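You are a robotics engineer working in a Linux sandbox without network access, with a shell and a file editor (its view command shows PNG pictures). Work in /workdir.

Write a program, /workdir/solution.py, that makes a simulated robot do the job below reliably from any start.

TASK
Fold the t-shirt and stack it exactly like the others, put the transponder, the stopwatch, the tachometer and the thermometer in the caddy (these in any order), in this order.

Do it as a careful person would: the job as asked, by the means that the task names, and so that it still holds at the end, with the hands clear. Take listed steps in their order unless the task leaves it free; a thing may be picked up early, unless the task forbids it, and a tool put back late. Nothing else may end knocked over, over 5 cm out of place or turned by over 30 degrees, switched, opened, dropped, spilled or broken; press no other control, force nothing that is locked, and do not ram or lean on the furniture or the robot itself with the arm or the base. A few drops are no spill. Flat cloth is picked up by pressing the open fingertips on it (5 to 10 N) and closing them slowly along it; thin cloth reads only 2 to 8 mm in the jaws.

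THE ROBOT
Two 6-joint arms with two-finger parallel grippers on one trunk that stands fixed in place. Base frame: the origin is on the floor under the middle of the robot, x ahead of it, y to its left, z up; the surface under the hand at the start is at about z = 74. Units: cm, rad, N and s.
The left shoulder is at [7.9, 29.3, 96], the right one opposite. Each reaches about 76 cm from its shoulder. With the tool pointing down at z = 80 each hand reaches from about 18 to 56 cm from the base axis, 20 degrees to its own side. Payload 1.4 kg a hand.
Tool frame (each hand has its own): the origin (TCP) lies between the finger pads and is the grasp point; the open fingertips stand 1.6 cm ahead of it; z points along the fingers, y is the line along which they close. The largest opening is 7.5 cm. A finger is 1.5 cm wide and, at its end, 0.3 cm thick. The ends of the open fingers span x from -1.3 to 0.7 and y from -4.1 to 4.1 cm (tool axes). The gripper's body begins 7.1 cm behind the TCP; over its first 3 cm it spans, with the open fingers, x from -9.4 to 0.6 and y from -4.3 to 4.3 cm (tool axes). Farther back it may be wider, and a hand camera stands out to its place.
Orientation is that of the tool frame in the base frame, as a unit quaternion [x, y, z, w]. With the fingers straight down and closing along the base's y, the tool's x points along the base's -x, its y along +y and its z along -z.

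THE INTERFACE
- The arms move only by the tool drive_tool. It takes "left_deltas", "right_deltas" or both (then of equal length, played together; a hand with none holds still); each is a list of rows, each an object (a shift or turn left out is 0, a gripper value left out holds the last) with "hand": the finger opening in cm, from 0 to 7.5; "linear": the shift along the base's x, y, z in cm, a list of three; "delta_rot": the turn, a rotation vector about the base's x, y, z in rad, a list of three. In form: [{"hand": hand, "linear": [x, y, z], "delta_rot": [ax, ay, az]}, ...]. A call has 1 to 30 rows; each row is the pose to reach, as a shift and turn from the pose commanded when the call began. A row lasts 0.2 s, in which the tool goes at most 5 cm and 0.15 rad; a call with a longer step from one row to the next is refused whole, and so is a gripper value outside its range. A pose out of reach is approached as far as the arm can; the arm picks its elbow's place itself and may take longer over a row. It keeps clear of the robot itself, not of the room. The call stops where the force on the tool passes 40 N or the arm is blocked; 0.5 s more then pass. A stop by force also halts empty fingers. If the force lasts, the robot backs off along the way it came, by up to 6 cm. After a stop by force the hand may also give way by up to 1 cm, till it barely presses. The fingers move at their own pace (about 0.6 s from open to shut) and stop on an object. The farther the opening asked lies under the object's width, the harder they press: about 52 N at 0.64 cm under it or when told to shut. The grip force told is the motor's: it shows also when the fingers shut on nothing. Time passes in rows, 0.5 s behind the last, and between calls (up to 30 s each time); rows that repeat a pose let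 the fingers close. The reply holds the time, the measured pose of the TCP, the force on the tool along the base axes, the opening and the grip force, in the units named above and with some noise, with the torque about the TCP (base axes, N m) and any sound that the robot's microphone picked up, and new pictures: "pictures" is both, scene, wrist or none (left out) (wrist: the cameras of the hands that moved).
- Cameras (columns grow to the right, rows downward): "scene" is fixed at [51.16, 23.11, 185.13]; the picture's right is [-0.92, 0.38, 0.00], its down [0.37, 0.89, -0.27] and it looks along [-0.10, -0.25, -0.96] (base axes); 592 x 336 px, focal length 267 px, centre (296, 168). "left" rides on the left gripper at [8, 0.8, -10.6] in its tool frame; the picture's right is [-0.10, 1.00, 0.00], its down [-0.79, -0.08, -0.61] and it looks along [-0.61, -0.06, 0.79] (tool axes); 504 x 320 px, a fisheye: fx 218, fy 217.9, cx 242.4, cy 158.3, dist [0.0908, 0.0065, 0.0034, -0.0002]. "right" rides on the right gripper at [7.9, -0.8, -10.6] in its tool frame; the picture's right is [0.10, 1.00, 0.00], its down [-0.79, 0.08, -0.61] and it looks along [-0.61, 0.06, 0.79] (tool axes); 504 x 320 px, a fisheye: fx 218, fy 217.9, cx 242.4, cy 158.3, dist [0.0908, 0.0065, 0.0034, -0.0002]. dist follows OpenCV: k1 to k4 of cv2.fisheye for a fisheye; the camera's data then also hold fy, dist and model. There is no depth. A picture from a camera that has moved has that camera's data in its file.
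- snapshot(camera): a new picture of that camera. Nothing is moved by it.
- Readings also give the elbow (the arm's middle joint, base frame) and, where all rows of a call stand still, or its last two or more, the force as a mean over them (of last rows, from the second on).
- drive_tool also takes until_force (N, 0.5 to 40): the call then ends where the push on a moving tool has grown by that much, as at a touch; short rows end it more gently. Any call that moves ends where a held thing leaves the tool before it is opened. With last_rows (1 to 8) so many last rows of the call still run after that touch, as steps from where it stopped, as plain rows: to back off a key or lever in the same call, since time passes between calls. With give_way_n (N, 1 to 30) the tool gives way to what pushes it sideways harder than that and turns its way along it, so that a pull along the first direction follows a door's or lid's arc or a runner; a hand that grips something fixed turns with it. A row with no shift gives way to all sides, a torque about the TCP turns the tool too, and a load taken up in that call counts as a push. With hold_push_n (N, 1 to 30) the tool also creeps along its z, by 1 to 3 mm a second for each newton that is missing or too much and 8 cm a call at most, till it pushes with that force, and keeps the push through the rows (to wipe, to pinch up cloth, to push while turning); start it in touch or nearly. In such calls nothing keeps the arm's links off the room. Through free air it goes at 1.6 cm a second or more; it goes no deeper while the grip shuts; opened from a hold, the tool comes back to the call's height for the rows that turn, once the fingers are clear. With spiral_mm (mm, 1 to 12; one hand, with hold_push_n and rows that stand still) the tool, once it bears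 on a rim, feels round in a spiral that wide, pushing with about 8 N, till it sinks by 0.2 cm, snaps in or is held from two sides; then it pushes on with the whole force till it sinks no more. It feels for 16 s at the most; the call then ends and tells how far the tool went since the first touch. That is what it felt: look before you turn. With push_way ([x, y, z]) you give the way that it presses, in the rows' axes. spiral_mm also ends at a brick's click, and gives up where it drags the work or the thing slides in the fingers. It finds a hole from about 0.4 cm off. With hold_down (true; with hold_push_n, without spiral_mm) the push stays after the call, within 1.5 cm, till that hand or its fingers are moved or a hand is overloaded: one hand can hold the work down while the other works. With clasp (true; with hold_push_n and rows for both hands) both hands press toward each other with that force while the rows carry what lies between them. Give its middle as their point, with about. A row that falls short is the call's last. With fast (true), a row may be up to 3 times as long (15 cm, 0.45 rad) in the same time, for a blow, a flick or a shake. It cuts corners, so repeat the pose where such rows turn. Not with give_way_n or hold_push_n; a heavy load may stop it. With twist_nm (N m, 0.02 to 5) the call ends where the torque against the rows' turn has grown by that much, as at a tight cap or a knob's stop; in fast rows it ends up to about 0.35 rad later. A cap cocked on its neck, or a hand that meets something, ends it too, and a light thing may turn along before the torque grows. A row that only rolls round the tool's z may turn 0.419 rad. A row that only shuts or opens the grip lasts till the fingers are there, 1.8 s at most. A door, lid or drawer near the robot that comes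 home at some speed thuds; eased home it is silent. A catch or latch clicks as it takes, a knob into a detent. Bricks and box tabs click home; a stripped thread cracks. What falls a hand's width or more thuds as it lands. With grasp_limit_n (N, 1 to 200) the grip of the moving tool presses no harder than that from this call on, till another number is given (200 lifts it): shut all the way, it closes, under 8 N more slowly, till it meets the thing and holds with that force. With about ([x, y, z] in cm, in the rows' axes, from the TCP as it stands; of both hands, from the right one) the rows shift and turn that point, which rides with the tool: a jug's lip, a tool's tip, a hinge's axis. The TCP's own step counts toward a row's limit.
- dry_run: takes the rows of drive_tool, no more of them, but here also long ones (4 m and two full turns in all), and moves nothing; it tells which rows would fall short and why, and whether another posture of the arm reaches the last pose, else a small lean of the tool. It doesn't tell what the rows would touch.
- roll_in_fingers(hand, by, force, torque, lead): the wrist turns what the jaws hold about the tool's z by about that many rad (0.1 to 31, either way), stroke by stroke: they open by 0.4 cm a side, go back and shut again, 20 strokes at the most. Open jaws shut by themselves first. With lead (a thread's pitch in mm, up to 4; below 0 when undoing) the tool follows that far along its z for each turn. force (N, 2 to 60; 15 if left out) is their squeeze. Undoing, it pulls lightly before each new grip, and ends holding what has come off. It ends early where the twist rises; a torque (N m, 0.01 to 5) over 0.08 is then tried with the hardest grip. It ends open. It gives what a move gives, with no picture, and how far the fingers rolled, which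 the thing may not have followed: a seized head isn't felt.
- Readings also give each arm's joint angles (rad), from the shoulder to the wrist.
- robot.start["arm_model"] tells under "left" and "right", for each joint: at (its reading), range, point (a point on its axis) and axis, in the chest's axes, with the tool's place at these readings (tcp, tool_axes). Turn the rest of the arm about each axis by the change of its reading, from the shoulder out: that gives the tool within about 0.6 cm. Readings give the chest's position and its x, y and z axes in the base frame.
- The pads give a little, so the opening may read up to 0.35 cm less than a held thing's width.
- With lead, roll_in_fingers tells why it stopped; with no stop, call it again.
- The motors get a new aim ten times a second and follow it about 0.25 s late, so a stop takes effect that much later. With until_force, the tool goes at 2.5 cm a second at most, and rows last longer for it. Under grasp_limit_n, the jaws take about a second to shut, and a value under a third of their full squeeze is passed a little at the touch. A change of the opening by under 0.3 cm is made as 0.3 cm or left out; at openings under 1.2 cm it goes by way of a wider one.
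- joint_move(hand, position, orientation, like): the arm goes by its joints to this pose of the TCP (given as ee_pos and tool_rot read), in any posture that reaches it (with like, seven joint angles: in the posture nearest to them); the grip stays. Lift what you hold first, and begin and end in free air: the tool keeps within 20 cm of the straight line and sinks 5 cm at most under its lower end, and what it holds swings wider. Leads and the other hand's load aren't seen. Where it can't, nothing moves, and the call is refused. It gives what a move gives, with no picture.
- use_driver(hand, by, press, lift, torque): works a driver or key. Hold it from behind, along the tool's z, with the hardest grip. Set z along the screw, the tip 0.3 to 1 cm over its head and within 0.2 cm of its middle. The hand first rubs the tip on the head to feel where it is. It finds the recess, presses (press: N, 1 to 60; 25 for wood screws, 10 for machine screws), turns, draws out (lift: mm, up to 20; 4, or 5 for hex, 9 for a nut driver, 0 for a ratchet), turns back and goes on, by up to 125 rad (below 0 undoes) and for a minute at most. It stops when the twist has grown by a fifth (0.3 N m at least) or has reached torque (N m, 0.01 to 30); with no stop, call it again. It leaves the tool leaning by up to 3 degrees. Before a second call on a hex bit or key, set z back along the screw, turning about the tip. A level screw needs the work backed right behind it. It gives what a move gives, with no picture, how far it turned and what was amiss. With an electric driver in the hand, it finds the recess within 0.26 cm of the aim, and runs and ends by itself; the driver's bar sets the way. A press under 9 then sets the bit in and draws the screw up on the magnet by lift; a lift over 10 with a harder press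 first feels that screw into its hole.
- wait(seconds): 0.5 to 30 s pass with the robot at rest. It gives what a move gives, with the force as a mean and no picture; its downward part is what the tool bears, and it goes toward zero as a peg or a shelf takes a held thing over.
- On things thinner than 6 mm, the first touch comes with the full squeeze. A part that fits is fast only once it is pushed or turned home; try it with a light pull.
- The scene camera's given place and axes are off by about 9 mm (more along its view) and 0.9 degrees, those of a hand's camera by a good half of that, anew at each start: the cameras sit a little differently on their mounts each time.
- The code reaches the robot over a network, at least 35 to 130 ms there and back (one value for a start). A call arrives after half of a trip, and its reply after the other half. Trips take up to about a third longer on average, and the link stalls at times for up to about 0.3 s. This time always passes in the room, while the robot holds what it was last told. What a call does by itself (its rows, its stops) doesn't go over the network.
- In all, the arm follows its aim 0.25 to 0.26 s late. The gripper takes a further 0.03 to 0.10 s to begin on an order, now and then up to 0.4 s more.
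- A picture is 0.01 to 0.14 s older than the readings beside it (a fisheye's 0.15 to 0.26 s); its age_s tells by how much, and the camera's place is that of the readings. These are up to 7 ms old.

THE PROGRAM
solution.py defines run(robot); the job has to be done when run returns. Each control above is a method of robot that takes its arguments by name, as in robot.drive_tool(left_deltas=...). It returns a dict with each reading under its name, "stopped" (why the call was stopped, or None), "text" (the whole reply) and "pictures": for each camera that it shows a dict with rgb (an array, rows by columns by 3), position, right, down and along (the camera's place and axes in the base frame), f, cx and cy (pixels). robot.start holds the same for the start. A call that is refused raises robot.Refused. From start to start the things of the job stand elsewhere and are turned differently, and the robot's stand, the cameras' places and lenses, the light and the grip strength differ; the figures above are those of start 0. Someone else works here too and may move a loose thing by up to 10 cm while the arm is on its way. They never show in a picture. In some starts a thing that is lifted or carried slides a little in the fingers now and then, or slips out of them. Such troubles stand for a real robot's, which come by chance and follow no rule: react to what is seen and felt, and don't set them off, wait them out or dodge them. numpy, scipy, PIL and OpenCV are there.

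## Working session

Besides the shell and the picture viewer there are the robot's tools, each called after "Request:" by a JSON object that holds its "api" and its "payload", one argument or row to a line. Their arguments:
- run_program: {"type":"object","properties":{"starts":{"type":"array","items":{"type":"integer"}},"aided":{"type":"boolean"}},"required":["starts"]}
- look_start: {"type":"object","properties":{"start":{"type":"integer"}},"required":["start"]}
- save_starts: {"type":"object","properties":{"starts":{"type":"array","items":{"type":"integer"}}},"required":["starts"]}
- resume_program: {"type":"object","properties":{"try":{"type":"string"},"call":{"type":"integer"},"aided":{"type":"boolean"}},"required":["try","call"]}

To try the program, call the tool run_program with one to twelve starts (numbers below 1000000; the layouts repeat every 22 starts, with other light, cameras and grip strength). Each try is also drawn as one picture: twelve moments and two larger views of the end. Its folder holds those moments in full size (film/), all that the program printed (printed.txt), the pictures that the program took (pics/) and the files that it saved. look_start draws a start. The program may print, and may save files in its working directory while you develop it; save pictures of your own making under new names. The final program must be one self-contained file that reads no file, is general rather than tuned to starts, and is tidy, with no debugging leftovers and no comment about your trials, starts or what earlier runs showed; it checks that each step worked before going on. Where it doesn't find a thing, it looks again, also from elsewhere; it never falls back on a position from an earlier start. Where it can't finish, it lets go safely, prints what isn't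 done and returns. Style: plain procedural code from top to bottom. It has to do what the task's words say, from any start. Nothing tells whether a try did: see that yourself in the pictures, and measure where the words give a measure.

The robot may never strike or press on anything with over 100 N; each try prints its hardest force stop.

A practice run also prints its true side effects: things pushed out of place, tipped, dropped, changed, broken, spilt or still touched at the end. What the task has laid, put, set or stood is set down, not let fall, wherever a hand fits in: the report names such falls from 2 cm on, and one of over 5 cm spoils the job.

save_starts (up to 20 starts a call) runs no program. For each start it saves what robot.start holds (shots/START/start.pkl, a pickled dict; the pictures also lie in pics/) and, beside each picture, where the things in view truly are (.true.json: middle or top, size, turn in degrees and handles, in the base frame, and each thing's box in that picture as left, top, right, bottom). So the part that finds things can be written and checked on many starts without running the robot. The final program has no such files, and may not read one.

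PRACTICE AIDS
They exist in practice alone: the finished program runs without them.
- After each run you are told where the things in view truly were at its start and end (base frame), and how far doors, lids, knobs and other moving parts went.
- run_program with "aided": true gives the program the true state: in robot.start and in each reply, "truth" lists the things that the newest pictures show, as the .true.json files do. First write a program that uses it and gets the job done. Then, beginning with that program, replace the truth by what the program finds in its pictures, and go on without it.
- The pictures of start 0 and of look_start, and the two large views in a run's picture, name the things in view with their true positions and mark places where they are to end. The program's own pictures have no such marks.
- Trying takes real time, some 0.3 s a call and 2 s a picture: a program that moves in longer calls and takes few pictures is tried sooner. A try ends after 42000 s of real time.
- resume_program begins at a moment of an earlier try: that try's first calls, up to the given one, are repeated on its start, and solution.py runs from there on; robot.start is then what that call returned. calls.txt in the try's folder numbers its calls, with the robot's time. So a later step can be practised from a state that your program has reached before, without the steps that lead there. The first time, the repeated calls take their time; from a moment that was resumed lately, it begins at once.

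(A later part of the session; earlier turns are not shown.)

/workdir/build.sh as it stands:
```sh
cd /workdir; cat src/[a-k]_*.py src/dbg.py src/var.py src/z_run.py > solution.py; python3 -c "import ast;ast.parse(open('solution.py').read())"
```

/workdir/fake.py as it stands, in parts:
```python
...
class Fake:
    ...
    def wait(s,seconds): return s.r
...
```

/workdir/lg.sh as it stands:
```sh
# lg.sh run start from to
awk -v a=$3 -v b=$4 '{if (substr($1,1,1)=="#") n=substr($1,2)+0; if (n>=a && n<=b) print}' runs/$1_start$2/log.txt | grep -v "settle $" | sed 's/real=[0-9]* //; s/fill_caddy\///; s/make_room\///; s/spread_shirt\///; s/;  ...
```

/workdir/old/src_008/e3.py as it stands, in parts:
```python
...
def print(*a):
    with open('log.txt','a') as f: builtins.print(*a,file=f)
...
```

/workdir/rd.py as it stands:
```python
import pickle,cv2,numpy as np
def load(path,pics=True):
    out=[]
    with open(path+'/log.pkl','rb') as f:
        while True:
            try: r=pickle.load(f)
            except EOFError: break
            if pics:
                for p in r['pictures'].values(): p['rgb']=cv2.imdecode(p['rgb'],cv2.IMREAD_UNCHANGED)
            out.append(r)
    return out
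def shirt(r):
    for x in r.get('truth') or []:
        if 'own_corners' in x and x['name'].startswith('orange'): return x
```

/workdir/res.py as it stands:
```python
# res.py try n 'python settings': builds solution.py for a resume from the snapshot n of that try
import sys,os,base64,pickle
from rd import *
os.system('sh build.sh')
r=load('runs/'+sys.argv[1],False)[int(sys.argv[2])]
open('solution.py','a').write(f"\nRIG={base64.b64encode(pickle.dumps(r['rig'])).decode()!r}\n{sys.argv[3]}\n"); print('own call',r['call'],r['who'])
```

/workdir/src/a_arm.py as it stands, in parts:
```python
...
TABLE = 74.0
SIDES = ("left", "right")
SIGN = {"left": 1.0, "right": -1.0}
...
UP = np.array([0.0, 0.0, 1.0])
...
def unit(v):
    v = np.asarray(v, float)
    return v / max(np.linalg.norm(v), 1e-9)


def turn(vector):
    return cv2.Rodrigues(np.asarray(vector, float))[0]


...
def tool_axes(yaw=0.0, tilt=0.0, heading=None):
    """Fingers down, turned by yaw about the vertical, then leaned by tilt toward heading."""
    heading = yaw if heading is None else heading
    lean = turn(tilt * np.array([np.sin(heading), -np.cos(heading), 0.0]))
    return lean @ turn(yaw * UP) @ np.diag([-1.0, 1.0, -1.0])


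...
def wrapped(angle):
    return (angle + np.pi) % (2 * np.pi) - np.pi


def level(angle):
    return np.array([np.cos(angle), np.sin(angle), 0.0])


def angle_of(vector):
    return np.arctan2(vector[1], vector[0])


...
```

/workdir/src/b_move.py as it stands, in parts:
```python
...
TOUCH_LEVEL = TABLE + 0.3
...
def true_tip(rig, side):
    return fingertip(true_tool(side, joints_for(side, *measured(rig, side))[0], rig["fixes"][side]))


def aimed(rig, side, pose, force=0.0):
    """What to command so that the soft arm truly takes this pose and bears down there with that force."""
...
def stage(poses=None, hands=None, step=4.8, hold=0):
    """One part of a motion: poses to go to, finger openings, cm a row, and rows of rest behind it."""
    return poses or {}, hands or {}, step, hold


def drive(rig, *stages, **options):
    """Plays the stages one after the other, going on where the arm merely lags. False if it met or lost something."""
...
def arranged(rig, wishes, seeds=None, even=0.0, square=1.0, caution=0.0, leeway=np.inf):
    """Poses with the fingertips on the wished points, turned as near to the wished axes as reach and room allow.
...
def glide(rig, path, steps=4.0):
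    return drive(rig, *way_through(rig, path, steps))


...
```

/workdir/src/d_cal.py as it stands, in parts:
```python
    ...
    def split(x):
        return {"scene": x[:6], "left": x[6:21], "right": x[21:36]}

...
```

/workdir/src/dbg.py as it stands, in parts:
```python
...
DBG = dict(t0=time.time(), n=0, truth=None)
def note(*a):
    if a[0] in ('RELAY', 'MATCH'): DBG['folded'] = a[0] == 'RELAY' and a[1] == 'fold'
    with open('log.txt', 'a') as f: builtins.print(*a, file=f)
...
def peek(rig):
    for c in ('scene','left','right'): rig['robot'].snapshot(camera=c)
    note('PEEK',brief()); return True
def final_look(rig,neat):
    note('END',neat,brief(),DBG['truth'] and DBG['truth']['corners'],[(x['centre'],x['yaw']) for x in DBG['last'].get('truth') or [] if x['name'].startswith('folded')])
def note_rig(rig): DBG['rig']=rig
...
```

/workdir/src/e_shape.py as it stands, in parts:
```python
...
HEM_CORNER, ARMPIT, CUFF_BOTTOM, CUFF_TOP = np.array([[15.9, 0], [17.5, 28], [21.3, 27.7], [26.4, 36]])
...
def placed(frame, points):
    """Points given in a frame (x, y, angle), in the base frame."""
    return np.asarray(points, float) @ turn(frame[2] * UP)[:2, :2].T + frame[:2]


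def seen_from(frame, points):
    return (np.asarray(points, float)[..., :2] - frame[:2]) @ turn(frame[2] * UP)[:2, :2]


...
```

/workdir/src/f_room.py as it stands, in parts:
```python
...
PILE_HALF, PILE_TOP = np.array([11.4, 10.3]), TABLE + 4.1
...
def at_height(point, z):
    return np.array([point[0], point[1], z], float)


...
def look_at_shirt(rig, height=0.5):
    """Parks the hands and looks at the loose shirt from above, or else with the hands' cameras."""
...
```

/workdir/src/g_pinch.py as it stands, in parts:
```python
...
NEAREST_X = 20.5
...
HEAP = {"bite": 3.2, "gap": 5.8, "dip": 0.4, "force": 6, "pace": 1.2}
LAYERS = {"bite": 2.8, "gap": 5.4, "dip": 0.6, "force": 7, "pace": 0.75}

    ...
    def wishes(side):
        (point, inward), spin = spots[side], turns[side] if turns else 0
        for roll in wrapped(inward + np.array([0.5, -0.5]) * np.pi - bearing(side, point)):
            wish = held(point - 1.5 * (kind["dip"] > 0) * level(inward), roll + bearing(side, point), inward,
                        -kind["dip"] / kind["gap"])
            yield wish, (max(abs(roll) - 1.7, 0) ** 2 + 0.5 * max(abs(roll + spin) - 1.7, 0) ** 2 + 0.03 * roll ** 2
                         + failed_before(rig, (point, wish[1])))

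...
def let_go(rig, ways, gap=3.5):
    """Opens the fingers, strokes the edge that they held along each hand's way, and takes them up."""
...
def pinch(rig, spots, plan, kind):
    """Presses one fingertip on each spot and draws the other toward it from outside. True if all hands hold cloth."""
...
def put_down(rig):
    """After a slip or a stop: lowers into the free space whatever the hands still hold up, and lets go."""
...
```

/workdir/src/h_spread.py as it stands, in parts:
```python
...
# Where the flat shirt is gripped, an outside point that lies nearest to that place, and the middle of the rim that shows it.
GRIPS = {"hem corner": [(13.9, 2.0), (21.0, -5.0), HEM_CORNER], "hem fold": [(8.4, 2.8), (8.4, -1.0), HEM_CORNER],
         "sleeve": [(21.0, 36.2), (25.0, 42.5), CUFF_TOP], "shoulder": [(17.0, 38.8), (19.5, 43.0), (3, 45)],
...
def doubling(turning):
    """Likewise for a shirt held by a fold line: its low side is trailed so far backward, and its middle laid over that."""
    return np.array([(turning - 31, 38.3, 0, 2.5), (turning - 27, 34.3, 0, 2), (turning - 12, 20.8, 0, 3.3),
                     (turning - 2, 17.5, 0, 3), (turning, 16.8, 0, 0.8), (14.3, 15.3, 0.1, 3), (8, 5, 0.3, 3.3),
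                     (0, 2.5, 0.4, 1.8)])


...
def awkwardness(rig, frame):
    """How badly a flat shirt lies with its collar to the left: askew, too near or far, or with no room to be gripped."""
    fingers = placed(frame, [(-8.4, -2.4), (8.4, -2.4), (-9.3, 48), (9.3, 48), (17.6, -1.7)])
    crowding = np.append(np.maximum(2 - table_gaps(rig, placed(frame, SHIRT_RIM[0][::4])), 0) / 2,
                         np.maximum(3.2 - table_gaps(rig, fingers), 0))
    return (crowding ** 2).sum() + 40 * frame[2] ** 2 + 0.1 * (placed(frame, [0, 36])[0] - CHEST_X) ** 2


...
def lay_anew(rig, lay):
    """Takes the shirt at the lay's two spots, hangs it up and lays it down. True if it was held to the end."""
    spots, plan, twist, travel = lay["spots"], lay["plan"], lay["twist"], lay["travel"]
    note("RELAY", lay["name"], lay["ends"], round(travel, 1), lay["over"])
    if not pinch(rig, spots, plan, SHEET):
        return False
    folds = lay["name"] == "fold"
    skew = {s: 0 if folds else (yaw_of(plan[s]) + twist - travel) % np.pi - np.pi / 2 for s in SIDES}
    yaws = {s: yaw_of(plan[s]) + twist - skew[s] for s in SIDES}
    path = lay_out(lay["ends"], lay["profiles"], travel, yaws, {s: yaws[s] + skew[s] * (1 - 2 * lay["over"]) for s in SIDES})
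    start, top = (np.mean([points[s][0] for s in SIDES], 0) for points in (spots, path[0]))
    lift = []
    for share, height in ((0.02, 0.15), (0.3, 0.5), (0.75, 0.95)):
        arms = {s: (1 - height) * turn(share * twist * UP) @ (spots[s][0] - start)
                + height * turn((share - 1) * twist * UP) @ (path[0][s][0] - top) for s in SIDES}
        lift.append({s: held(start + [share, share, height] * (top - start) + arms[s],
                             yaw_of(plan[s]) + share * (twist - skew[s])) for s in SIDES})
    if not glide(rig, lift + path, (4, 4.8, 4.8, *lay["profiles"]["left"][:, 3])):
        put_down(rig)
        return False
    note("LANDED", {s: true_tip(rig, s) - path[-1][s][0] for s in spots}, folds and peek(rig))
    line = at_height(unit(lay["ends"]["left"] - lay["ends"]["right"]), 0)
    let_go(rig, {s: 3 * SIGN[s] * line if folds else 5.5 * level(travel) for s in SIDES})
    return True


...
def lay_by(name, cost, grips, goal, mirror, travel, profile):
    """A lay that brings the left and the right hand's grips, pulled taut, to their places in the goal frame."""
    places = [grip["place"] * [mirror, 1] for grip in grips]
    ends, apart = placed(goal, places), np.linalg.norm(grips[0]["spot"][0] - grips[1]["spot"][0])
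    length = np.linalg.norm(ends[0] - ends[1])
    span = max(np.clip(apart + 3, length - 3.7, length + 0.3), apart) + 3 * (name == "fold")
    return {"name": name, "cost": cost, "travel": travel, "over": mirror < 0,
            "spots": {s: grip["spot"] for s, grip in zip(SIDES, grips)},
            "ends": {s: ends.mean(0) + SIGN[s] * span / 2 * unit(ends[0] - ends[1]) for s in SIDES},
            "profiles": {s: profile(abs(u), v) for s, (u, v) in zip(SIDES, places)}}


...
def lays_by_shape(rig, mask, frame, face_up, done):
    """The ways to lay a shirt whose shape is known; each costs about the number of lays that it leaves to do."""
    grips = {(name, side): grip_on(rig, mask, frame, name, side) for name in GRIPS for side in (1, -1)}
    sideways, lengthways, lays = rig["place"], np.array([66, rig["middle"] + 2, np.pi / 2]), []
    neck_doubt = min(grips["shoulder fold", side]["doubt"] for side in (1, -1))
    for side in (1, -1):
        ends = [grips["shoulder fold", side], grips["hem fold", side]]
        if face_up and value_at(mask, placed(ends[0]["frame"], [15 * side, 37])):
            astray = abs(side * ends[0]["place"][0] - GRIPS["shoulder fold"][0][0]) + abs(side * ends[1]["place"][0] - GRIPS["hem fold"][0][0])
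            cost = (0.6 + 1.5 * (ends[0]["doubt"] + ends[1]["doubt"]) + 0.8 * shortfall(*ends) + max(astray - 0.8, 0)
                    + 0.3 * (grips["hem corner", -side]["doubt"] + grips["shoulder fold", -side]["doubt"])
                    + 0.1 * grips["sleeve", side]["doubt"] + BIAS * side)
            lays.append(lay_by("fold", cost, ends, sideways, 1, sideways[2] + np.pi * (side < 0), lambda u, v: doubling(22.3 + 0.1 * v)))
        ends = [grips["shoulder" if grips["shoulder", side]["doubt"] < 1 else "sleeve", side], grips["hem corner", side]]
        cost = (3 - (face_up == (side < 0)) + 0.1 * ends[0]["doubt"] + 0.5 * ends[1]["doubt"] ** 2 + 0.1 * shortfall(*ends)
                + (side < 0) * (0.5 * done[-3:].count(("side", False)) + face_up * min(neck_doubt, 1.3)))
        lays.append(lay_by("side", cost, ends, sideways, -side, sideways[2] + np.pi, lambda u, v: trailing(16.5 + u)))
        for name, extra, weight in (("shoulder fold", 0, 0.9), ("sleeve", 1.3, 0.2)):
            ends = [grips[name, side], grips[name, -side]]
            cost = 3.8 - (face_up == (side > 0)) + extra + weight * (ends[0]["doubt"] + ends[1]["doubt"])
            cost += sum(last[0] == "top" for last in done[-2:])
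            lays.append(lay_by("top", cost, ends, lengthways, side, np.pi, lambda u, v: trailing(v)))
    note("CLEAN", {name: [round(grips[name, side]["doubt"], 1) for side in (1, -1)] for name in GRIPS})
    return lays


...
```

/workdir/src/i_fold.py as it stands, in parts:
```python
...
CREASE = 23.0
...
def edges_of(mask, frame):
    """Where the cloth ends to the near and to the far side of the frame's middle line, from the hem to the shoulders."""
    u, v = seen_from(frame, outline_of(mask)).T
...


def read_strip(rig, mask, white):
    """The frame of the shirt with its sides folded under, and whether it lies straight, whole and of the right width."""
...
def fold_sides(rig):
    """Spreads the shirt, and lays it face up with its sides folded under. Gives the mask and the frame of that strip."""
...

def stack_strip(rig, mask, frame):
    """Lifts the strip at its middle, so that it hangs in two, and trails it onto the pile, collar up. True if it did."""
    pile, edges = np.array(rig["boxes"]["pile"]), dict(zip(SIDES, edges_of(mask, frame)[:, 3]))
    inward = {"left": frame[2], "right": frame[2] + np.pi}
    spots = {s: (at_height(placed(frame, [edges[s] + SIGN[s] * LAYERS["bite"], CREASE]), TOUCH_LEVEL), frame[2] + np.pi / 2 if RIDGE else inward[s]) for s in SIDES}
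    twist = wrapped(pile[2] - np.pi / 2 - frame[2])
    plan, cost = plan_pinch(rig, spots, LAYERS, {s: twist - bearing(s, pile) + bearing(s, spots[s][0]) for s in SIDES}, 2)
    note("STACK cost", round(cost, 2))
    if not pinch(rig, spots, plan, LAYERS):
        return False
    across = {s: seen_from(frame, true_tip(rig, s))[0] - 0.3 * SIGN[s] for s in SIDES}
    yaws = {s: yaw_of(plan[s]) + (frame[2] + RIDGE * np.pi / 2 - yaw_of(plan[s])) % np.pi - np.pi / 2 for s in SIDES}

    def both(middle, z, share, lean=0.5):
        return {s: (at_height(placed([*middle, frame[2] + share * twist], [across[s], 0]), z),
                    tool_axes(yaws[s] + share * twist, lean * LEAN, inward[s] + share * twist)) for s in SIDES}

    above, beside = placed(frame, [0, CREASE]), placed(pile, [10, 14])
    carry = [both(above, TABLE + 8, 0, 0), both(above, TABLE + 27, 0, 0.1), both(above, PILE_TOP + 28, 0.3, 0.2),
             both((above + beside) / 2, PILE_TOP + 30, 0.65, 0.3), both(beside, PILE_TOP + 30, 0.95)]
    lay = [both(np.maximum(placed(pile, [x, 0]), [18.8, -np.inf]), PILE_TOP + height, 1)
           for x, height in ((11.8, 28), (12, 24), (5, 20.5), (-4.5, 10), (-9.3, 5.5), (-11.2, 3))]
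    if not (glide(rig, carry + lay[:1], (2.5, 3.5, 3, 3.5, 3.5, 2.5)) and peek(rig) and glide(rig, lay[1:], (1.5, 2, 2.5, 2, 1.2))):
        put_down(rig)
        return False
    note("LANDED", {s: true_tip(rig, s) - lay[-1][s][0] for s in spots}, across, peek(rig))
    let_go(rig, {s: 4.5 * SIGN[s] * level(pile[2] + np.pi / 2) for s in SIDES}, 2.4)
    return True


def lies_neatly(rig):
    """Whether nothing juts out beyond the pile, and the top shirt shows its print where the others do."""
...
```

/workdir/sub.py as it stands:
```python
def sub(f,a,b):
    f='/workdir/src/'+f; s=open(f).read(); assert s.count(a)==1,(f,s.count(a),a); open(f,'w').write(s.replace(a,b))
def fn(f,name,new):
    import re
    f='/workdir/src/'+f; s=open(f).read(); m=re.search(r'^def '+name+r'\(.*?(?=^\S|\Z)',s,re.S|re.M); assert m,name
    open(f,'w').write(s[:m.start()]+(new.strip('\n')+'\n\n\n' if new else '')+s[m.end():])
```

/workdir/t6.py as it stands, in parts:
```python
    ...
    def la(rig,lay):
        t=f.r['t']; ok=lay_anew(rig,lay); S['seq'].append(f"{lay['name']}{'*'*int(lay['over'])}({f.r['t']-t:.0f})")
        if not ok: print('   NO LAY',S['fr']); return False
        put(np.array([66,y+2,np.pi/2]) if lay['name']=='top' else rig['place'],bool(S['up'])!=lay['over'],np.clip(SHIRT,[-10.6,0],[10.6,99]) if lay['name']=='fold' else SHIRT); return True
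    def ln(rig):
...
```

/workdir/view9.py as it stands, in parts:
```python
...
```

```bash
cd /workdir && python - <<'E'
from sub import *
sub('h_spread.py','"hem fold": [(8.4, 2.8), (8.4, -1.0), HEM_CORNER]','"hem fold": [(7.2, 2.8), (7.2, -1.0), HEM_CORNER]')
sub('h_spread.py','doubling(22.3 + 0.1 * v)','doubling(24 + 0.075 * v)')
sub('h_spread.py','[(-8.4, -2.4), (8.4, -2.4),','[(-7.2, -2.4), (7.2, -2.4),')
sub('h_spread.py','+ 3 * (name == "fold")','+ 3.3 * (name == "fold")')
sub('h_spread.py','''    line = at_height(unit(lay["ends"]["left"] - lay["ends"]["right"]), 0)
    let_go(rig, {s: 3 * SIGN[s] * line if''','''    let_go(rig, {s: 3 * SIGN[s] * level(line) if''')
sub('h_spread.py','''    folds = lay["name"] == "fold"
''','''    folds, line = lay["name"] == "fold", angle_of(lay["ends"]["left"] - lay["ends"]["right"])
''')
sub('h_spread.py','''    start, top = (np.mean(''','''    for wishes, s in itertools.product(path if folds else [], SIDES):
        wishes[s] = wishes[s][0], turn(0.7 * SIGN[s] * level(line + np.pi / 2)) @ wishes[s][1]
    start, top = (np.mean(''')
sub('g_pinch.py','LAYERS = {"bite": 2.8, "gap": 5.4, "dip": 0.6,','LAYERS = {"bite": 2.6, "gap": 5.4, "dip": 0.0,')
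fn('i_fold.py','stack_strip','''
def pinch_middle(rig, mask, frame):
    """Pinches up a ridge across the strip at both its edges; the right hand goes first and leans aside for the left."""
    spots = {s: (at_height(placed(frame, [edge + SIGN[s] * LAYERS["bite"], CREASE]), TOUCH_LEVEL), frame[2] + np.pi / 2)
             for s, edge in zip(SIDES, edges_of(mask, frame)[:, 3])}
    poses = {s: arranged(rig, {s: (spots[s][0], tool_axes(frame[2], 0.45 * (s == "left")))}, even=7, square=2)[0][s]
             for s in SIDES}
    aside = arranged(dict(rig, aim=poses), {"right": (spots["right"][0] + 2 * UP, poses["right"][1])}, caution=0.5)[0]
    plan = {s: poses[s][1] for s in SIDES}
    return (pinch(rig, {"right": spots["right"]}, plan, LAYERS) and peek(rig)
            and drive(rig, stage({"right": aimed(rig, "right", aside["right"])}))
            and pinch(rig, {"left": spots["left"]}, plan, LAYERS))


def stack_strip(rig, mask, frame):
    """Lifts the strip at its middle, so that it hangs in two, and trails it onto the pile, collar up. True if it did."""
    def both(middle, z, share):
        return {s: (at_height(placed([*middle, frame[2] + share * twist], [across[s], 0]), z),
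                    tool_axes(frame[2] + share * twist, 0.1 + 0.25 * SIGN[s])) for s in SIDES}

    pile = np.array(rig["boxes"]["pile"])
    twist = wrapped(pile[2] + 0.03 - np.pi / 2 - frame[2])
    if pinch_middle(rig, mask, frame):
        across = {s: seen_from(frame, true_tip(rig, s))[0] - 0.3 * SIGN[s] for s in SIDES}
        above, beside = placed(frame, [0, CREASE]), placed(pile, [10, 14])
        carry = [both(above, TABLE + 10, 0.05), both(above, TABLE + 27, 0.15), both(above, PILE_TOP + 28, 0.35),
                 both((above + beside) / 2, PILE_TOP + 30, 0.65), both(beside, PILE_TOP + 30, 0.95)]
        lay = [both(np.maximum(placed(pile, [x, 0]), [NEAREST_X, -np.inf]), PILE_TOP + height, 1)
               for x, height in ((12, 28), (13, 24), (6.5, 20.5), (-2.8, 10), (-7.6, 5.5), (-9.4, 2.8))]
        if glide(rig, carry + lay[:1], (2.5, 3.5, 3, 3.5, 3.5, 2.5)) and peek(rig) and glide(rig, lay[1:], (1.5, 2, 2.5, 2, 1.2)):
            note("LANDED", {s: true_tip(rig, s) - lay[-1][s][0] for s in SIDES}, across, peek(rig))
            let_go(rig, {s: 4.5 * SIGN[s] * level(pile[2] + np.pi / 2) for s in SIDES}, 2.4)
            return True
    put_down(rig)
    return False
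''')
E
cat > src/var.py <<'E'
MODE='full'; REAL_LIMIT=8000
BIAS=-0.15
def variant(i): pass
def experiment(robot):
    import base64; DBG['t0']=time.time()
    rig=pickle.loads(base64.b64decode(RIG)); rig.update(robot=robot); note_rig(rig); rig['reply']=robot.wait(seconds=0.5)
    global read_strip
    plain=read_strip; read_strip=lambda *a:(plain(*a)[0],True)
    if MODE=='stack':
        mask,white=look_at_shirt(rig,1.2); strip=mask,read_strip(rig,mask,white)[0]
    else: strip=fold_sides(rig)
    if MODE!='fold' and stack_strip(rig,*strip): final_look(rig,lies_neatly(rig))
E
sed -i 's/\[-10.6,0\],\[10.6,99\]/[-9.8,0],[9.8,99]/' t6.py
sh build.sh; export OMP_NUM_THREADS=1; python t6.py 0 1 2 3 4 5 6 7 8 9 10 > /tmp/a.txt 2>&1 & OMP_NUM_THREADS=1 python t6.py 11 12 13 14 15 16 17 18 19 20 21 >/tmp/b.txt 2>&1; wait; cat /tmp/a.txt /tmp/b.txt | grep -v "^   sim" | grep -B1 -v "^--" | cut -c1-200; cat fake.py | head -60
```

```text
# kinematic stand-in for the robot: checks step limits, reach and clearances of a program's rows
import pickle,json,numpy as np,traceback
from scipy.spatial.transform import Rotation
class Refused(Exception): pass
class Fake:
    Refused=Refused
    def __init__(s,ns,start=0):
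        s.ns=ns; s.start=pickle.load(open(f'/workdir/shots/{start}/start.pkl','rb'))
        s.start['truth']=json.load(open(f'/workdir/shots/{start}/pics/000_scene.true.json'))['things']; s.r=dict(s.start); s.rig=None; s.rows=[]
    def drive_tool(s,**k):
        ns=s.ns; r=dict(s.r,text='',pictures={},stopped=None); tr={}
        who='/'.join(f.name for f in traceback.extract_stack()[:-1] if f.filename=='sol' and f.name not in('drive','fold_shirt','spread_shirt'))
        worst=(0,)
        for side in ('left','right'):
            p=np.array(r[side+'_ee_pos']); R=Rotation.from_quat(r[side+'_tool_rot']); a=(p,R); tr[side]=[(p,R.as_matrix())]
            for row in k.get(side+'_deltas',[]):
                b=(p+row['linear'],Rotation.from_rotvec(row['delta_rot'])*R); f=3 if k.get('fast') else 1
                assert np.linalg.norm(b[0]-a[0])<=5*f and (b[1]*a[1].inv()).magnitude()<=.15*f,'step '+who
                m=ns['joints_for'](side,b[0],b[1].as_matrix())
                if m[1]<worst[0]: worst=(round(m[1],2),side,b[0],m[0].round(2).tolist())
                a=b; tr[side].append((b[0],b[1].as_matrix()))
                if 'hand' in row: r[side+'_finger_gap']=max(row['hand'],0.3)
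            r[side+'_ee_pos']=a[0].tolist(); r[side+'_tool_rot']=a[1].as_quat().tolist()
        if worst[0]<0: print('   REACH',*worst,who)
        n=max(len(v) for v in tr.values()); r['t']=round(r['t']+0.2*n+0.4,1)
        B=[{x:ns['arm_balls'](x,v[min(i,len(v)-1)]) for x,v in tr.items()} for i in range(n)]
        g=min(ns['arm_gaps'](b).min() for b in B)
        if g<2.3: print('   GAP',round(g,1),who,[round(ns['arm_gaps'](b).min()) for b in B])
        if s.rig:
            g=min((ns['room_gaps']([bx],b[x]).min(),nm,x) for b in B for x in b if x+'_deltas' in k for nm,bx in s.rig['boxes'].items())
            if g[0]<-1: print('   ROOM',round(g[0],1),*g[1:],who)
        s.rows.append((who,tr)); s.r=r; return r
    def snapshot(s,camera): return dict(s.r,pictures={camera:s.start['pictures'][camera]})
    def dry_run(s,**k): return dict(text='every row is in reach')
    def wait(s,seconds): return s.r
def true_rig(ns,st):
    from replay import new_rig
    f=Fake(ns,st); rig=new_rig(ns,f); f.rig=rig; T={}
    for k in (st,st+22,st-22):
        try:
            for c in ('scene','left','right'):
                for x in json.load(open(f'/workdir/shots/{k}/pics/000_{c}.true.json'))['things']: T.setdefault(x['name'],x)
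        except FileNotFoundError: pass
    for n,x in T.items():
        if 'foot_top_z' in x:
            n={'folded club t-shirt':'pile'}.get(n,'basket' if 'basket' in n else n)
            rig['boxes'][n]=(*x['centre'][:2],np.radians(x['yaw']+90),x['size'][1]/2,x['size'][0]/2,x['foot_top_z'][1])
    B=rig['boxes']; outermost=max(ns['placed'](np.array(b),ns['CORNERS']*b[3:5])[:,1].max() for n,b in B.items() if n not in('plate','bound'))
    B['bound']=(50,max(outermost,B['caddy'][1]+17)+20,0,60,20,200)
    rig['middle']=(B['pile'][1]+10.3+B['caddy'][1]-8)/2
    return f,rig
```

```bash
cd /workdir && python res.py 019_start31 73 "MODE='both'; REAL_LIMIT=2500"
```

```text
own call 117 fold_sides/look_at_shirt
```

Request:
{"api": "resume_program", "payload": {
  "try": "019_start31",
  "call": 117,
  "aided": true
}}

```text
start 31: the program ran to its end; ended at 260 s after 56 calls; force stops 0; side effects: none; picture: runs/022_start31/film.png
truly, at the start (base frame, cm): orange club t-shirt middle [42.0, 7.7, 77.7], its own corners (two of the hem, then the upper outer ends) [[40.8, 14.5, 74.2], [43.8, 10.0, 74.2], [43.0, -3.3, 74.1], [35.7, 9.1, 74.5]], the middle of its top edge [41.3, 4.3, 79.8], 17% lying open; transponder middle [47.8, 36.0, 74.8], turned -71.0 degrees; race caddy top [28.2, 41.7, 74.4], turned -90.0 degrees; stopwatch middle [43.4, 45.5, 74.8], turned -99.0 degrees; tachometer middle [43.7, 53.5, 74.9], turned -145.0 degrees; thermometer middle [61.8, 34.0, 74.9], turned 114.0 degrees; caddy middle [28.2, 41.7, 75.7], turned -90.0 degrees; folded club t-shirt middle [31.1, -33.0, 77.1], turned -91.0 degrees; folded club t-shirt middle [30.8, -33.9, 75.0], turned -93.0 degrees
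truly, at the end (base frame, cm): orange club t-shirt middle [30.2, -31.4, 79.8], its own corners (two of the hem, then the upper outer ends) [[40.3, -27.3, 80.2], [37.8, -40.6, 78.8], [35.5, -29.5, 79.6], [36.0, -31.5, 79.0]], the middle of its top edge [42.4, -29.5, 78.8], 28% lying open; transponder middle [47.8, 36.0, 74.8], turned -71.0 degrees; race caddy top [28.2, 41.7, 74.4], turned -90.0 degrees; stopwatch middle [43.4, 45.5, 74.8], turned -99.0 degrees; tachometer middle [43.7, 53.5, 74.9], turned -145.0 degrees; thermometer middle [53.7, 42.2, 74.9], turned 105.0 degrees; folded club t-shirt middle [31.1, -33.0, 77.1], turned -91.0 degrees; folded club t-shirt middle [30.8, -33.9, 75.0], turned -93.0 degrees; caddy middle [28.2, 41.7, 75.7], turned -90.0 degrees; crumpled tissue middle [40.0, -68.4, 76.7]; bit case lid middle [22.9, -71.0, 76.4], turned to 180.0 degrees (shut 0.0, open 180.0); small nut socket middle [33.0, -72.2, 77.8], turned 10.0 degrees; medium nut socket middle [32.0, -73.5, 77.8], turned -10.0 degrees; small nut socket middle [34.2, -73.3, 77.8], turned -50.0 degrees; medium nut socket middle [33.2, -74.6, 77.8], turned -30.0 degrees; hex bit middle [30.1, -75.3, 77.3], turned 45.0 degrees
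truly, parts that move: bit case lid turns from 0 (shut) to 180 (open) degrees: 180 at the start, 180 to 180 on the way, 180 at the end
```

```bash
cd /workdir; sh lg.sh 022 31 4 99 260 | grep -v "peek $" | sed 's/experiment.//'; python view9.py 022:31
```

```text
#4 t=186.2 fold_sides/lay_anew/pinch L[50.9 31.2 75.7] F[-4 0 5] g5.23/0 R[54.3 -12.6 75.8] F[7 2 6] g5.15/0 
#5 t=188.4 fold_sides/lay_anew/pinch L[50.1 29.4 75.7] F[2 1 7] g0.22/52 R[53.8 -10.7 75.9] F[1 -1 7] g0.28/52 
#6 t=195.5 fold_sides/lay_anew/glide L[23.5 30.4 91.7] F[2 0 0] g0.22/52 R[26.6 -15.4 91.7] F[4 0 1] g0.28/52 
#7 t=199.1 fold_sides/lay_anew/glide L[50.7 29.9 77.4] F[-7 -2 2] g0.22/52 R[50.4 -14.4 78.1] F[-7 0 1] g0.28/52 
PEEK A[39.3 -15.5 74.2] B[51.4 -14.2 76. ] C[39.5 22.4 74.9] D[49.1 18.2 74.1] N[41.9 31.2 74.5] top 78.0 open 0.5
LANDED {'left': array([-0. , -0. , 0.1]), 'right': array([-0.2, 0.3, 0.3])} True
#11 t=202.0 fold_sides/lay_anew/let_go L[50.5 32.9 87.2] F[8 2 0] g3.52/0 R[50.4 -17.2 87.8] F[8 2 1] g3.47/0 
#12 t=204.5 fold_sides/look_at_shirt/withdraw L[22.5 46.7 100.9] F[2 2 2] g3.52/0 R[22.4 -34.9 101. ] F[2 1 0] g3.47/0 
#13 t=None fold_sides/look_at_shirt 
LOOK A[39.3 -15.4 74.2] B[51.7 -14.2 74.8] C[39.4 22.3 74.8] D[49.2 18.2 74.1] N[41.7 31.1 74.2] top 77.1 open 0.51
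STRIP [9.4 10. 10.2 10. 9.8 9.2 8.6] [10.9 9.8 8.8 9. 9.2 9.2 10.3] neck 0.25 [0.6 0.6] v [-1.1 -0.7 47.4] umax 10.9 white 58.0625 axis -0.4 0.007
PINCH {'right': (array([49.1, 8.2]), 1.56, [0.4, 0.01, -0.92], 0.01)}
#14 t=209.7 stack_strip/pinch_middle/pinch R[48.8 8.4 76.5] F[2 1 9] g5.38/0 
#15 t=217.1 stack_strip/pinch_middle/pinch R[49. 8.7 76.4] F[1 1 9] g0.78/6 
PEEK A[39.8 -15.1 74.2] B[52.5 -12.2 74.9] C[39.7 22.2 75. ] D[49.4 17.8 74.1] N[43.4 30. 74.2] top 76.9 open 0.5
#19 t=219.6 stack_strip/pinch_middle R[49.1 7.8 77.5] F[-6 -4 0] g0.48/50 
PINCH {'left': (array([35.3, 8.3]), 1.56, [0.43, -0.0, -0.9], -0.01)}
#20 t=224.1 stack_strip/pinch_middle/pinch L[34.6 7.6 76.4] F[-1 0 10] g5.42/0 
#21 t=227.8 stack_strip/pinch_middle/pinch L[34.9 7.5 76.4] F[-1 1 10] g0.41/49 
#22 t=236.2 stack_strip/glide L[41.2 -18.5 108.3] F[5 -3 3] g0.4/49 R[42. -33.2 108.4] F[-2 1 -3] g0.43/48 
#23 t=237.8 stack_strip/glide L[41.8 -25.2 106.3] F[-6 8 -4] g0.4/49 R[42.1 -40. 107.4] F[-5 3 -4] g0.43/47 
PEEK A[41.8 -29.9 82.5] B[40.2 -39.9 84.8] C[42.3 -30.5 90.8] D[41.6 -33.4 89.5] N[44.5 -30.6 85.2] top 108.4 open 0.1
#27 t=243.9 stack_strip/glide L[21.7 -25.1 82.3] F[2 -6 1] g0.4/48 R[21.6 -39.3 82.3] F[-1 1 1] g0.42/47 
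PEEK A[40.1 -27.3 80.4] B[37.8 -40.6 78.8] C[35.3 -29.5 79.6] D[36. -31.5 79.1] N[42.2 -29.5 79. ] top 83.5 open 0.27
LANDED {'left': array([0.3, -0.3, 0.2]), 'right': array([0.2, 0.2, 0.1])} {'left': -7.405908345786344, 'right': 6.717953443589592} True
#31 t=251.2 stack_strip/let_go L[21.9 -20.7 91.8] F[-2 6 -2] g2.4/0 R[21.5 -43.6 92.2] F[-1 1 -1] g2.42/0 
#32 t=255.2 lies_neatly/withdraw L[22.1 46.6 101. ] F[-1 -1 -1] g2.4/0 R[29.2 -21.4 94.2] F[-6 -2 -1] g7.49/0 
#34 t=None lies_neatly 
#35 t=258.3 lies_neatly/withdraw L[22.1 46.6 101. ] F[-1 -1 -1] g2.4/0 R[27.9 -42.5 94.2] F[-3 1 -2] g7.49/0 
#37 t=None lies_neatly 
#38 t=None lies_neatly 
JUTS [2.6 0.3 -0.1]
END False A[40.3 -27.3 80.2] B[37.8 -40.6 78.8] C[35.5 -29.5 79.6] D[36. -31.5 79. ] N[42.4 -29.5 78.8] top 82.8 open 0.28 [[41.8, -21.2, 79.3], [20.5, -21.7, 80.6], [20.9, -41.3, 81.5], [39.1, -41.8, 79.4]] [([31.1, -33.0, 77.1], -91.0), ([30.8, -33.9, 75.0],
```

View /workdir/v/s.png

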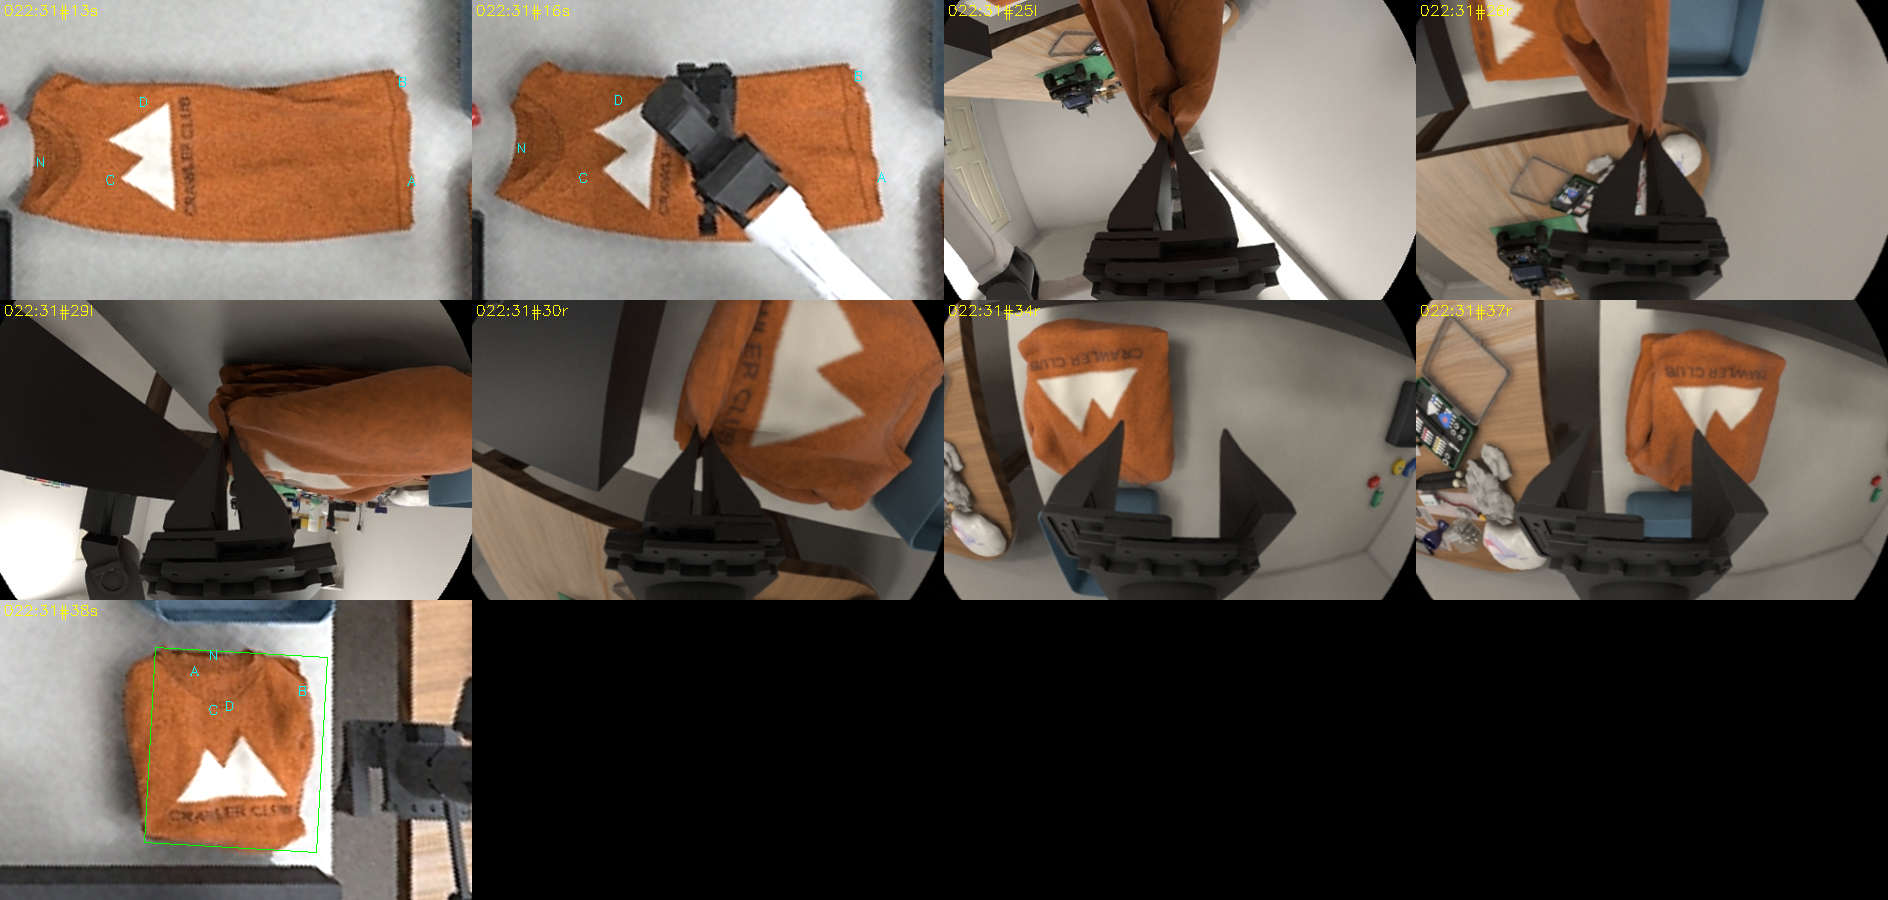

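```bash
cd /workdir && cat > q5.py <<'E'
import re,glob,numpy as np,sys
from numpy import array
B=dict(left=[6,30],right=[6,-30]); rows=[]
for run in sys.argv[1:]:
 for f in sorted(glob.glob(f'runs/{run}_start*/log.txt')):
  t=open(f).read()
  for m in re.finditer(r"^PINCH (.*)\n((?:#.*pinch.*\n|DRY.*\n)*)",t,re.M):
    P=eval(m[1]); ls=[l for l in m[2].split('\n') if l.startswith('#') and 'let_go' not in l]; fail='let_go' in m[2]
    for s,p in P.items():
        g=[x for l in ls for x in re.findall(s[0].upper()+r'\[[^\]]*\] F\[[^\]]*\] g([-\d.]+)',l)]
        d=np.linalg.norm(p[0]-B[s]); lean=np.arccos(-p[2][2]); rel=(p[1]-np.arctan2(*(p[0]-B[s])[::-1])+np.pi)%(2*np.pi)-np.pi
        bad=any(float(x)<.08 for x in g) or (fail and '!!' in m[2]) or (fail and float(g[-1])>1)
        if bad or d>63: rows.append((d,f"{f[5:-8]} {ls[0].split()[0]} {s} {p[0]} d {d:.0f} lean {lean:.2f} in-bearing {rel:.1f} g {' '.join(g)} {'FAIL' if fail else ''} {'STOP' if '!!' in m[2] else ''}"))
for r in sorted(rows): print(r[1])
E
python q5.py 019; grep -h "!!" runs/019_start*/log.txt | sed 's/real=[0-9]* //; s/  */ /g; s/F\[[^]]*\]//g' | cut -c1-260
```

```text
019_start29 #84 left [29.4 -5.8] d 43 lean 0.20 in-bearing 1.8 g 5.21 0.0 5.21 0.24 FAIL 
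019_start22 #52 right [44.6 -6.2] d 45 lean 0.00 in-bearing 1.1 g 5.84 0.0 5.75 0.0 FAIL 
019_start28 #95 left [52.1 19.9] d 47 lean 0.00 in-bearing -1.6 g 5.2 0.0 5.2 0.0 FAIL 
019_start28 #87 left [52.2 20. ] d 47 lean 0.00 in-bearing -1.6 g 5.2 0.0 5.2 0.0 FAIL 
019_start21 #82 left [46.2  4.5] d 48 lean 0.00 in-bearing -2.3 g 5.8 0.0 5.76 0.0 FAIL 
019_start28 #102 left [52.6 19.6] d 48 lean 0.00 in-bearing -1.7 g 5.2 0.0 5.22 0.0 FAIL 
019_start28 #110 left [52.6 19.6] d 48 lean 0.00 in-bearing -1.7 g 5.2 5.2 0.0 5.2 0.0 FAIL STOP
019_start21 #144 right [ 53.9 -19. ] d 49 lean 0.00 in-bearing 1.4 g 5.22 0.0 5.2 0.0 FAIL 
019_start28 #110 right [ 53.2 -16. ] d 49 lean 0.00 in-bearing 2.2 g 5.2 5.2 0.28 FAIL STOP
019_start28 #102 right [ 55.2 -15.9] d 51 lean 0.00 in-bearing 2.4 g 5.24 0.0 5.16 0.2 FAIL 
019_start28 #59 left [52.   2.5] d 54 lean 0.35 in-bearing -2.4 g 5.84 5.84 0.0 5.8 0.0 FAIL STOP
019_start30 #155 left [59.4 16.8] d 55 lean 0.28 in-bearing -1.8 g 5.19 0.0 5.25 0.19  
019_start21 #178 right [ 59.8 -18.5] d 55 lean 0.20 in-bearing 2.4 g 5.22 5.22 FAIL STOP
019_start21 #159 right [ 59.1 -15.3] d 55 lean 0.28 in-bearing 1.5 g 5.18 0.0 5.2 0.0 FAIL 
019_start21 #178 left [60.4 16.2] d 56 lean 0.43 in-bearing -2.3 g 5.22 5.22 FAIL STOP
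019_start30 #146 left [60.7  9.1] d 59 lean 0.45 in-bearing -1.9 g 5.25 0.0 5.17 0.19  
019_start32 #104 left [68.9 35. ] d 63 lean 0.66 in-bearing -2.1 g 5.25 0.36 FAIL 
019_start31 #117 right [56.4  8.8] d 64 lean 0.84 in-bearing 2.9 g 5.14 0.19  
019_start25 #99 right [54.  11.8] d 64 lean 0.86 in-bearing 2.6 g 5.38 0.35  
019_start32 #111 left [70.1 34. ] d 64 lean 0.77 in-bearing -2.3 g 5.13 0.36 FAIL 
019_start32 #97 right [63.2 -0.5] d 64 lean 0.72 in-bearing 1.9 g 5.19 0.21  
019_start24 #98 right [65.9 -6.1] d 64 lean 0.86 in-bearing 2.6 g 5.24 0.31  
019_start22 #115 right [67.4 -9.3] d 65 lean 0.77 in-bearing 2.2 g 5.22 0.3  
019_start21 #116 right [65.8 -4.1] d 65 lean 0.86 in-bearing 2.2 g 5.2 0.16  
019_start29 #84 right [64.9 -0.8] d 66 lean 0.86 in-bearing 1.7 g 5.14 0.0 5.21 0.0 FAIL 
019_start21 #109 right [66.6 -4.5] d 66 lean 0.88 in-bearing 2.3 g 5.12 0.0 5.12 0.0 FAIL 
019_start29 #91 right [64.5  2. ] d 67 lean 0.81 in-bearing 2.0 g 5.18 0.21  
019_start31 #60 right [64.5  2.1] d 67 lean 0.86 in-bearing 2.1 g 5.14 0.18  
019_start24 #105 right [58.3 12. ] d 67 lean 0.86 in-bearing -2.6 g 5.17 0.22  
019_start27 #67 right [57.9 13.3] d 68 lean 0.86 in-bearing 3.1 g 5.21 0.2  
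019_start32 #89 right [28.6 34.4] d 68 lean 0.86 in-bearing -1.5 g 5.22 0.36  
019_start32 #104 right [68.9  0.2] d 70 lean 0.90 in-bearing 2.1 g 5.13 0.0 5.19 0.0 FAIL 
019_start32 #142 right [57.4 17.2] d 70 lean 0.94 in-bearing 2.5 g 5.4 0.18  
019_start32 #111 right [69.1  0.2] d 70 lean 0.91 in-bearing 2.1 g 5.16 0.0 5.13 0.0 FAIL 
019_start32 #118 right [69.1  0.2] d 70 lean 0.91 in-bearing 2.1 g 5.16 0.0 5.13 0.0 FAIL 
#79 t=124.3 fold_sides/look_at_shirt/withdraw L[ 21.6 36.6 100.1]  g5.4/0 R[ 21.9 -41.5 101. ]  g0.0/44 !! ['stopped in row 11 (left hand): the arm was blocked; the commanded pose is now the measured one']
#119 t=255.3 fold_sides/lay_anew/glide L[ 71.5 20.1 124.7]  g0.28/28 R[ 72.4 -21.5 124.4]  g0.16/60 !! ['left hand out of reach, approached as far as the arm can: row 15 (row 15: the arm is stretched; short by 1.1 cm and 0.035 rad)']
#126 t=285.5 fold_sides/lay_anew/pinch L[ 29.6 -16.6 75. ]  g5.16/0 R[ 62.1 -14.1 70.9]  g5.16/0 !! ['stopped in row 26 (right hand): the arm was blocked; the commanded pose is now the measured one']
#149 t=346.2 fold_sides/look_at_shirt/withdraw L[ 22. 37.1 100. ]  g3.5/0 R[ 22.1 -41.9 99.8]  g3.5/0 !! ['stopped in row 9 (left hand): the arm was blocked; the commanded pose is now the measured one']
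#166 t=392.0 fold_sides/lay_anew/pinch L[53. 23.6 76.6]  g5.2/0 R[ 60.3 -18.1 77.2]  g5.2/0 !! ['stopped in row 18 (right hand): the arm was blocked; the commanded pose is now the measured one']
#175 t=411.7 fold_sides/look_at_shirt/withdraw L[ 21.7 36.9 100.1]  g3.52/0 R[ 22.2 -41.9 100.3]  g3.52/0 !! ['stopped in row 9 (right hand): the arm was blocked; the commanded pose is now the measured one']
#178 t=419.0 fold_sides/lay_anew/pinch L[62.9 18.5 77.2]  g5.22/0 R[ 61.8 -17. 75.9]  g5.22/0 !! ['stopped in row 23 (right hand): the arm was blocked; the commanded pose is now the measured one']
#213 t=485.4 fill_caddy/take_instrument L[51.4 36.2 88. ]  g7.48/0 !! ['stopped in row 4 (left hand): the arm was blocked; the commanded pose is now the measured one']
#214 t=486.9 fill_caddy/take_instrument L[50.8 36. 86.1]  g7.48/0 !! ['stopped in row 1 (left hand): the arm was blocked; the commanded pose is now the measured one']
#215 t=488.4 fill_caddy/take_instrument L[49.7 35.8 85.6]  g7.48/0 !! ['stopped in row 1 (left hand): the arm was blocked; the commanded pose is now the measured one']
#237 t=527.0 fill_caddy/take_instrument L[50.5 34.2 80.3]  g0.12/0 !! ['stopped in row 4 (left hand): the held thing left the tool; the commanded pose is now the measured one']
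#289 t=633.3 fill_caddy/look_at_instruments/overview/withdraw L[ 20.8 14.1 101.8]  g0.0/40 R[ 20.9 -14.1 102.8]  g0.0/43 !! ['stopped in row 11 (left hand): the arm was blocked; the commanded pose is now the measured one']
#70 t=141.7 fold_sides/lay_anew/pinch L[ 32. -11.6 76.3]  g5.19/1 R[65.4 -9.7 76.2]  g5.17/0 !! ['the right forearm leant on something, up to 7 N']
#71 t=144.1 fold_sides/lay_anew/pinch L[ 31.4 -10.2 76.2]  g0.51/55 R[63.9 -8.5 76.3]  g0.29/60 !! ['the left forearm leant on something, up to 6 N']
#59 t=91.3 fold_sides/pick_up_corner/pinch L[54.8 3.7 76. ]  g5.84/0 !! ['stopped in row 19 (left hand): the arm was blocked; the commanded pose is now the measured one']
#92 t=178.6 fold_sides/look_at_shirt/withdraw L[ 22.2 42.4 100.5]  g3.5/0 R[ 21.9 -39.4 100.8]  g3.5/0 !! ['stopped in row 14 (left hand): the arm was blocked; the commanded pose is now the measured one']
#107 t=213.6 fold_sides/look_at_shirt/withdraw L[ 21.6 41.8 100.5]  g3.5/0 R[ 22.4 -39.3 101. ]  g3.52/0 !! ['stopped in row 13 (left hand): the arm was blocked; the commanded pose is now the measured one']
#110 t=219.7 fold_sides/lay_anew/pinch L[52.8 22.6 75.7]  g5.2/0 R[ 55.6 -16.6 76.3]  g5.2/0 !! ['stopped in row 17 (left hand): the arm was blocked; the commanded pose is now the measured one']
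#116 t=231.6 fold_sides/look_at_shirt/withdraw L[22.8 42.1 99.9]  g3.5/0 R[ 22.2 -39.5 101. ]  g3.48/0 !! ['stopped in row 10 (left hand): the arm was blocked; the commanded pose is now the measured one']
#121 t=247.6 fold_sides/lay_anew/glide L[40.5 18.4 93.2]  g0.18/54 R[ 46.9 -16.3 90.2]  g0.22/48 !! ['stopped in row 30 (left hand): the arm was blocked; the commanded pose is now the measured one']
#126 t=262.8 fold_sides/lay_anew/pinch L[61.3 22.4 74.1]  g5.18/0 R[ 62.2 -18.1 75.8]  g5.22/0 !! ['stopped in row 19 (left hand): the arm was blocked; the commanded pose is now the measured one']
#127 t=264.2 fold_sides/lay_anew/pinch L[64.6 21.9 78.7]  g5.18/0 R[ 62.3 -18. 75.8]  g5.22/0 !! ['stopped in row 1 (left hand): the arm was blocked; the commanded pose is now the measured one']
#143 t=308.3 fold_sides/look_at_shirt/withdraw L[21.9 42.1 99.8]  g3.48/0 R[ 22.2 -39.4 100.7]  g3.44/0 !! ['stopped in row 9 (left hand): the arm was blocked; the commanded pose is now the measured one']
#146 t=315.1 fold_sides/lay_anew/pinch L[59.5 21.9 73.7]  g5.2/0 R[ 57.2 -14.5 76.4]  g5.16/0 !! ['stopped in row 21 (left hand): the arm was blocked; the commanded pose is now the measured one']
#147 t=316.5 fold_sides/lay_anew/pinch L[64.2 21.6 80.8]  g5.2/0 R[ 57.4 -14.4 76.5]  g5.16/0 !! ['stopped in row 1 (left hand): the arm was blocked; the commanded pose is now the measured one']
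#149 t=320.4 fold_sides/lay_anew/pinch L[62.3 20.5 79.2]  g0.36/54 R[ 55.9 -14.4 76.1]  g0.32/54 !! ['stopped in row 5 (left hand): the arm was blocked; the commanded pose is now the measured one']
#156 t=342.8 fold_sides/lay_anew/pinch L[56.1 21.6 74.9]  g5.24/0 R[ 55.2 -17.6 76.4]  g5.2/0 !! ['stopped in row 18 (left hand): the arm was blocked; the commanded pose is now the measured one']
#221 t=469.7 fill_caddy/set_aside/set_down L[55.4 33. 81.1]  g3.36/27 !! ['stopped in row 7 (left hand): the arm was blocked; the commanded pose is now the measured one']
#222 t=471.0 fill_caddy/set_aside/set_down L[55.6 33. 80.5]  g3.34/26 !! ['stopped in row 1 (left hand): the arm was blocked; the commanded pose is now the measured one']
#63 t=103.2 make_room/look_at_instruments/overview/withdraw L[ 20.5 14.5 101.9]  g0.0/34 R[ 21.2 -14. 103. ]  g0.0/37 !! ['stopped in row 12 (left hand): the arm was blocked; the commanded pose is now the measured one']
#75 t=127.0 fold_sides/look_at_shirt/withdraw L[ 21.9 35.7 100.6]  g5.67/0 R[ 21.7 -44.7 101. ]  g0.0/37 !! ['stopped in row 15 (left hand): the arm was blocked; the commanded pose is now the measured one']
#237 t=547.7 fill_caddy/set_aside/set_down L[65.7 48.6 81.6]  g0.0/44 !! ['stopped in row 1 (left hand): the held thing left the tool; the commanded pose is now the measured one']
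```

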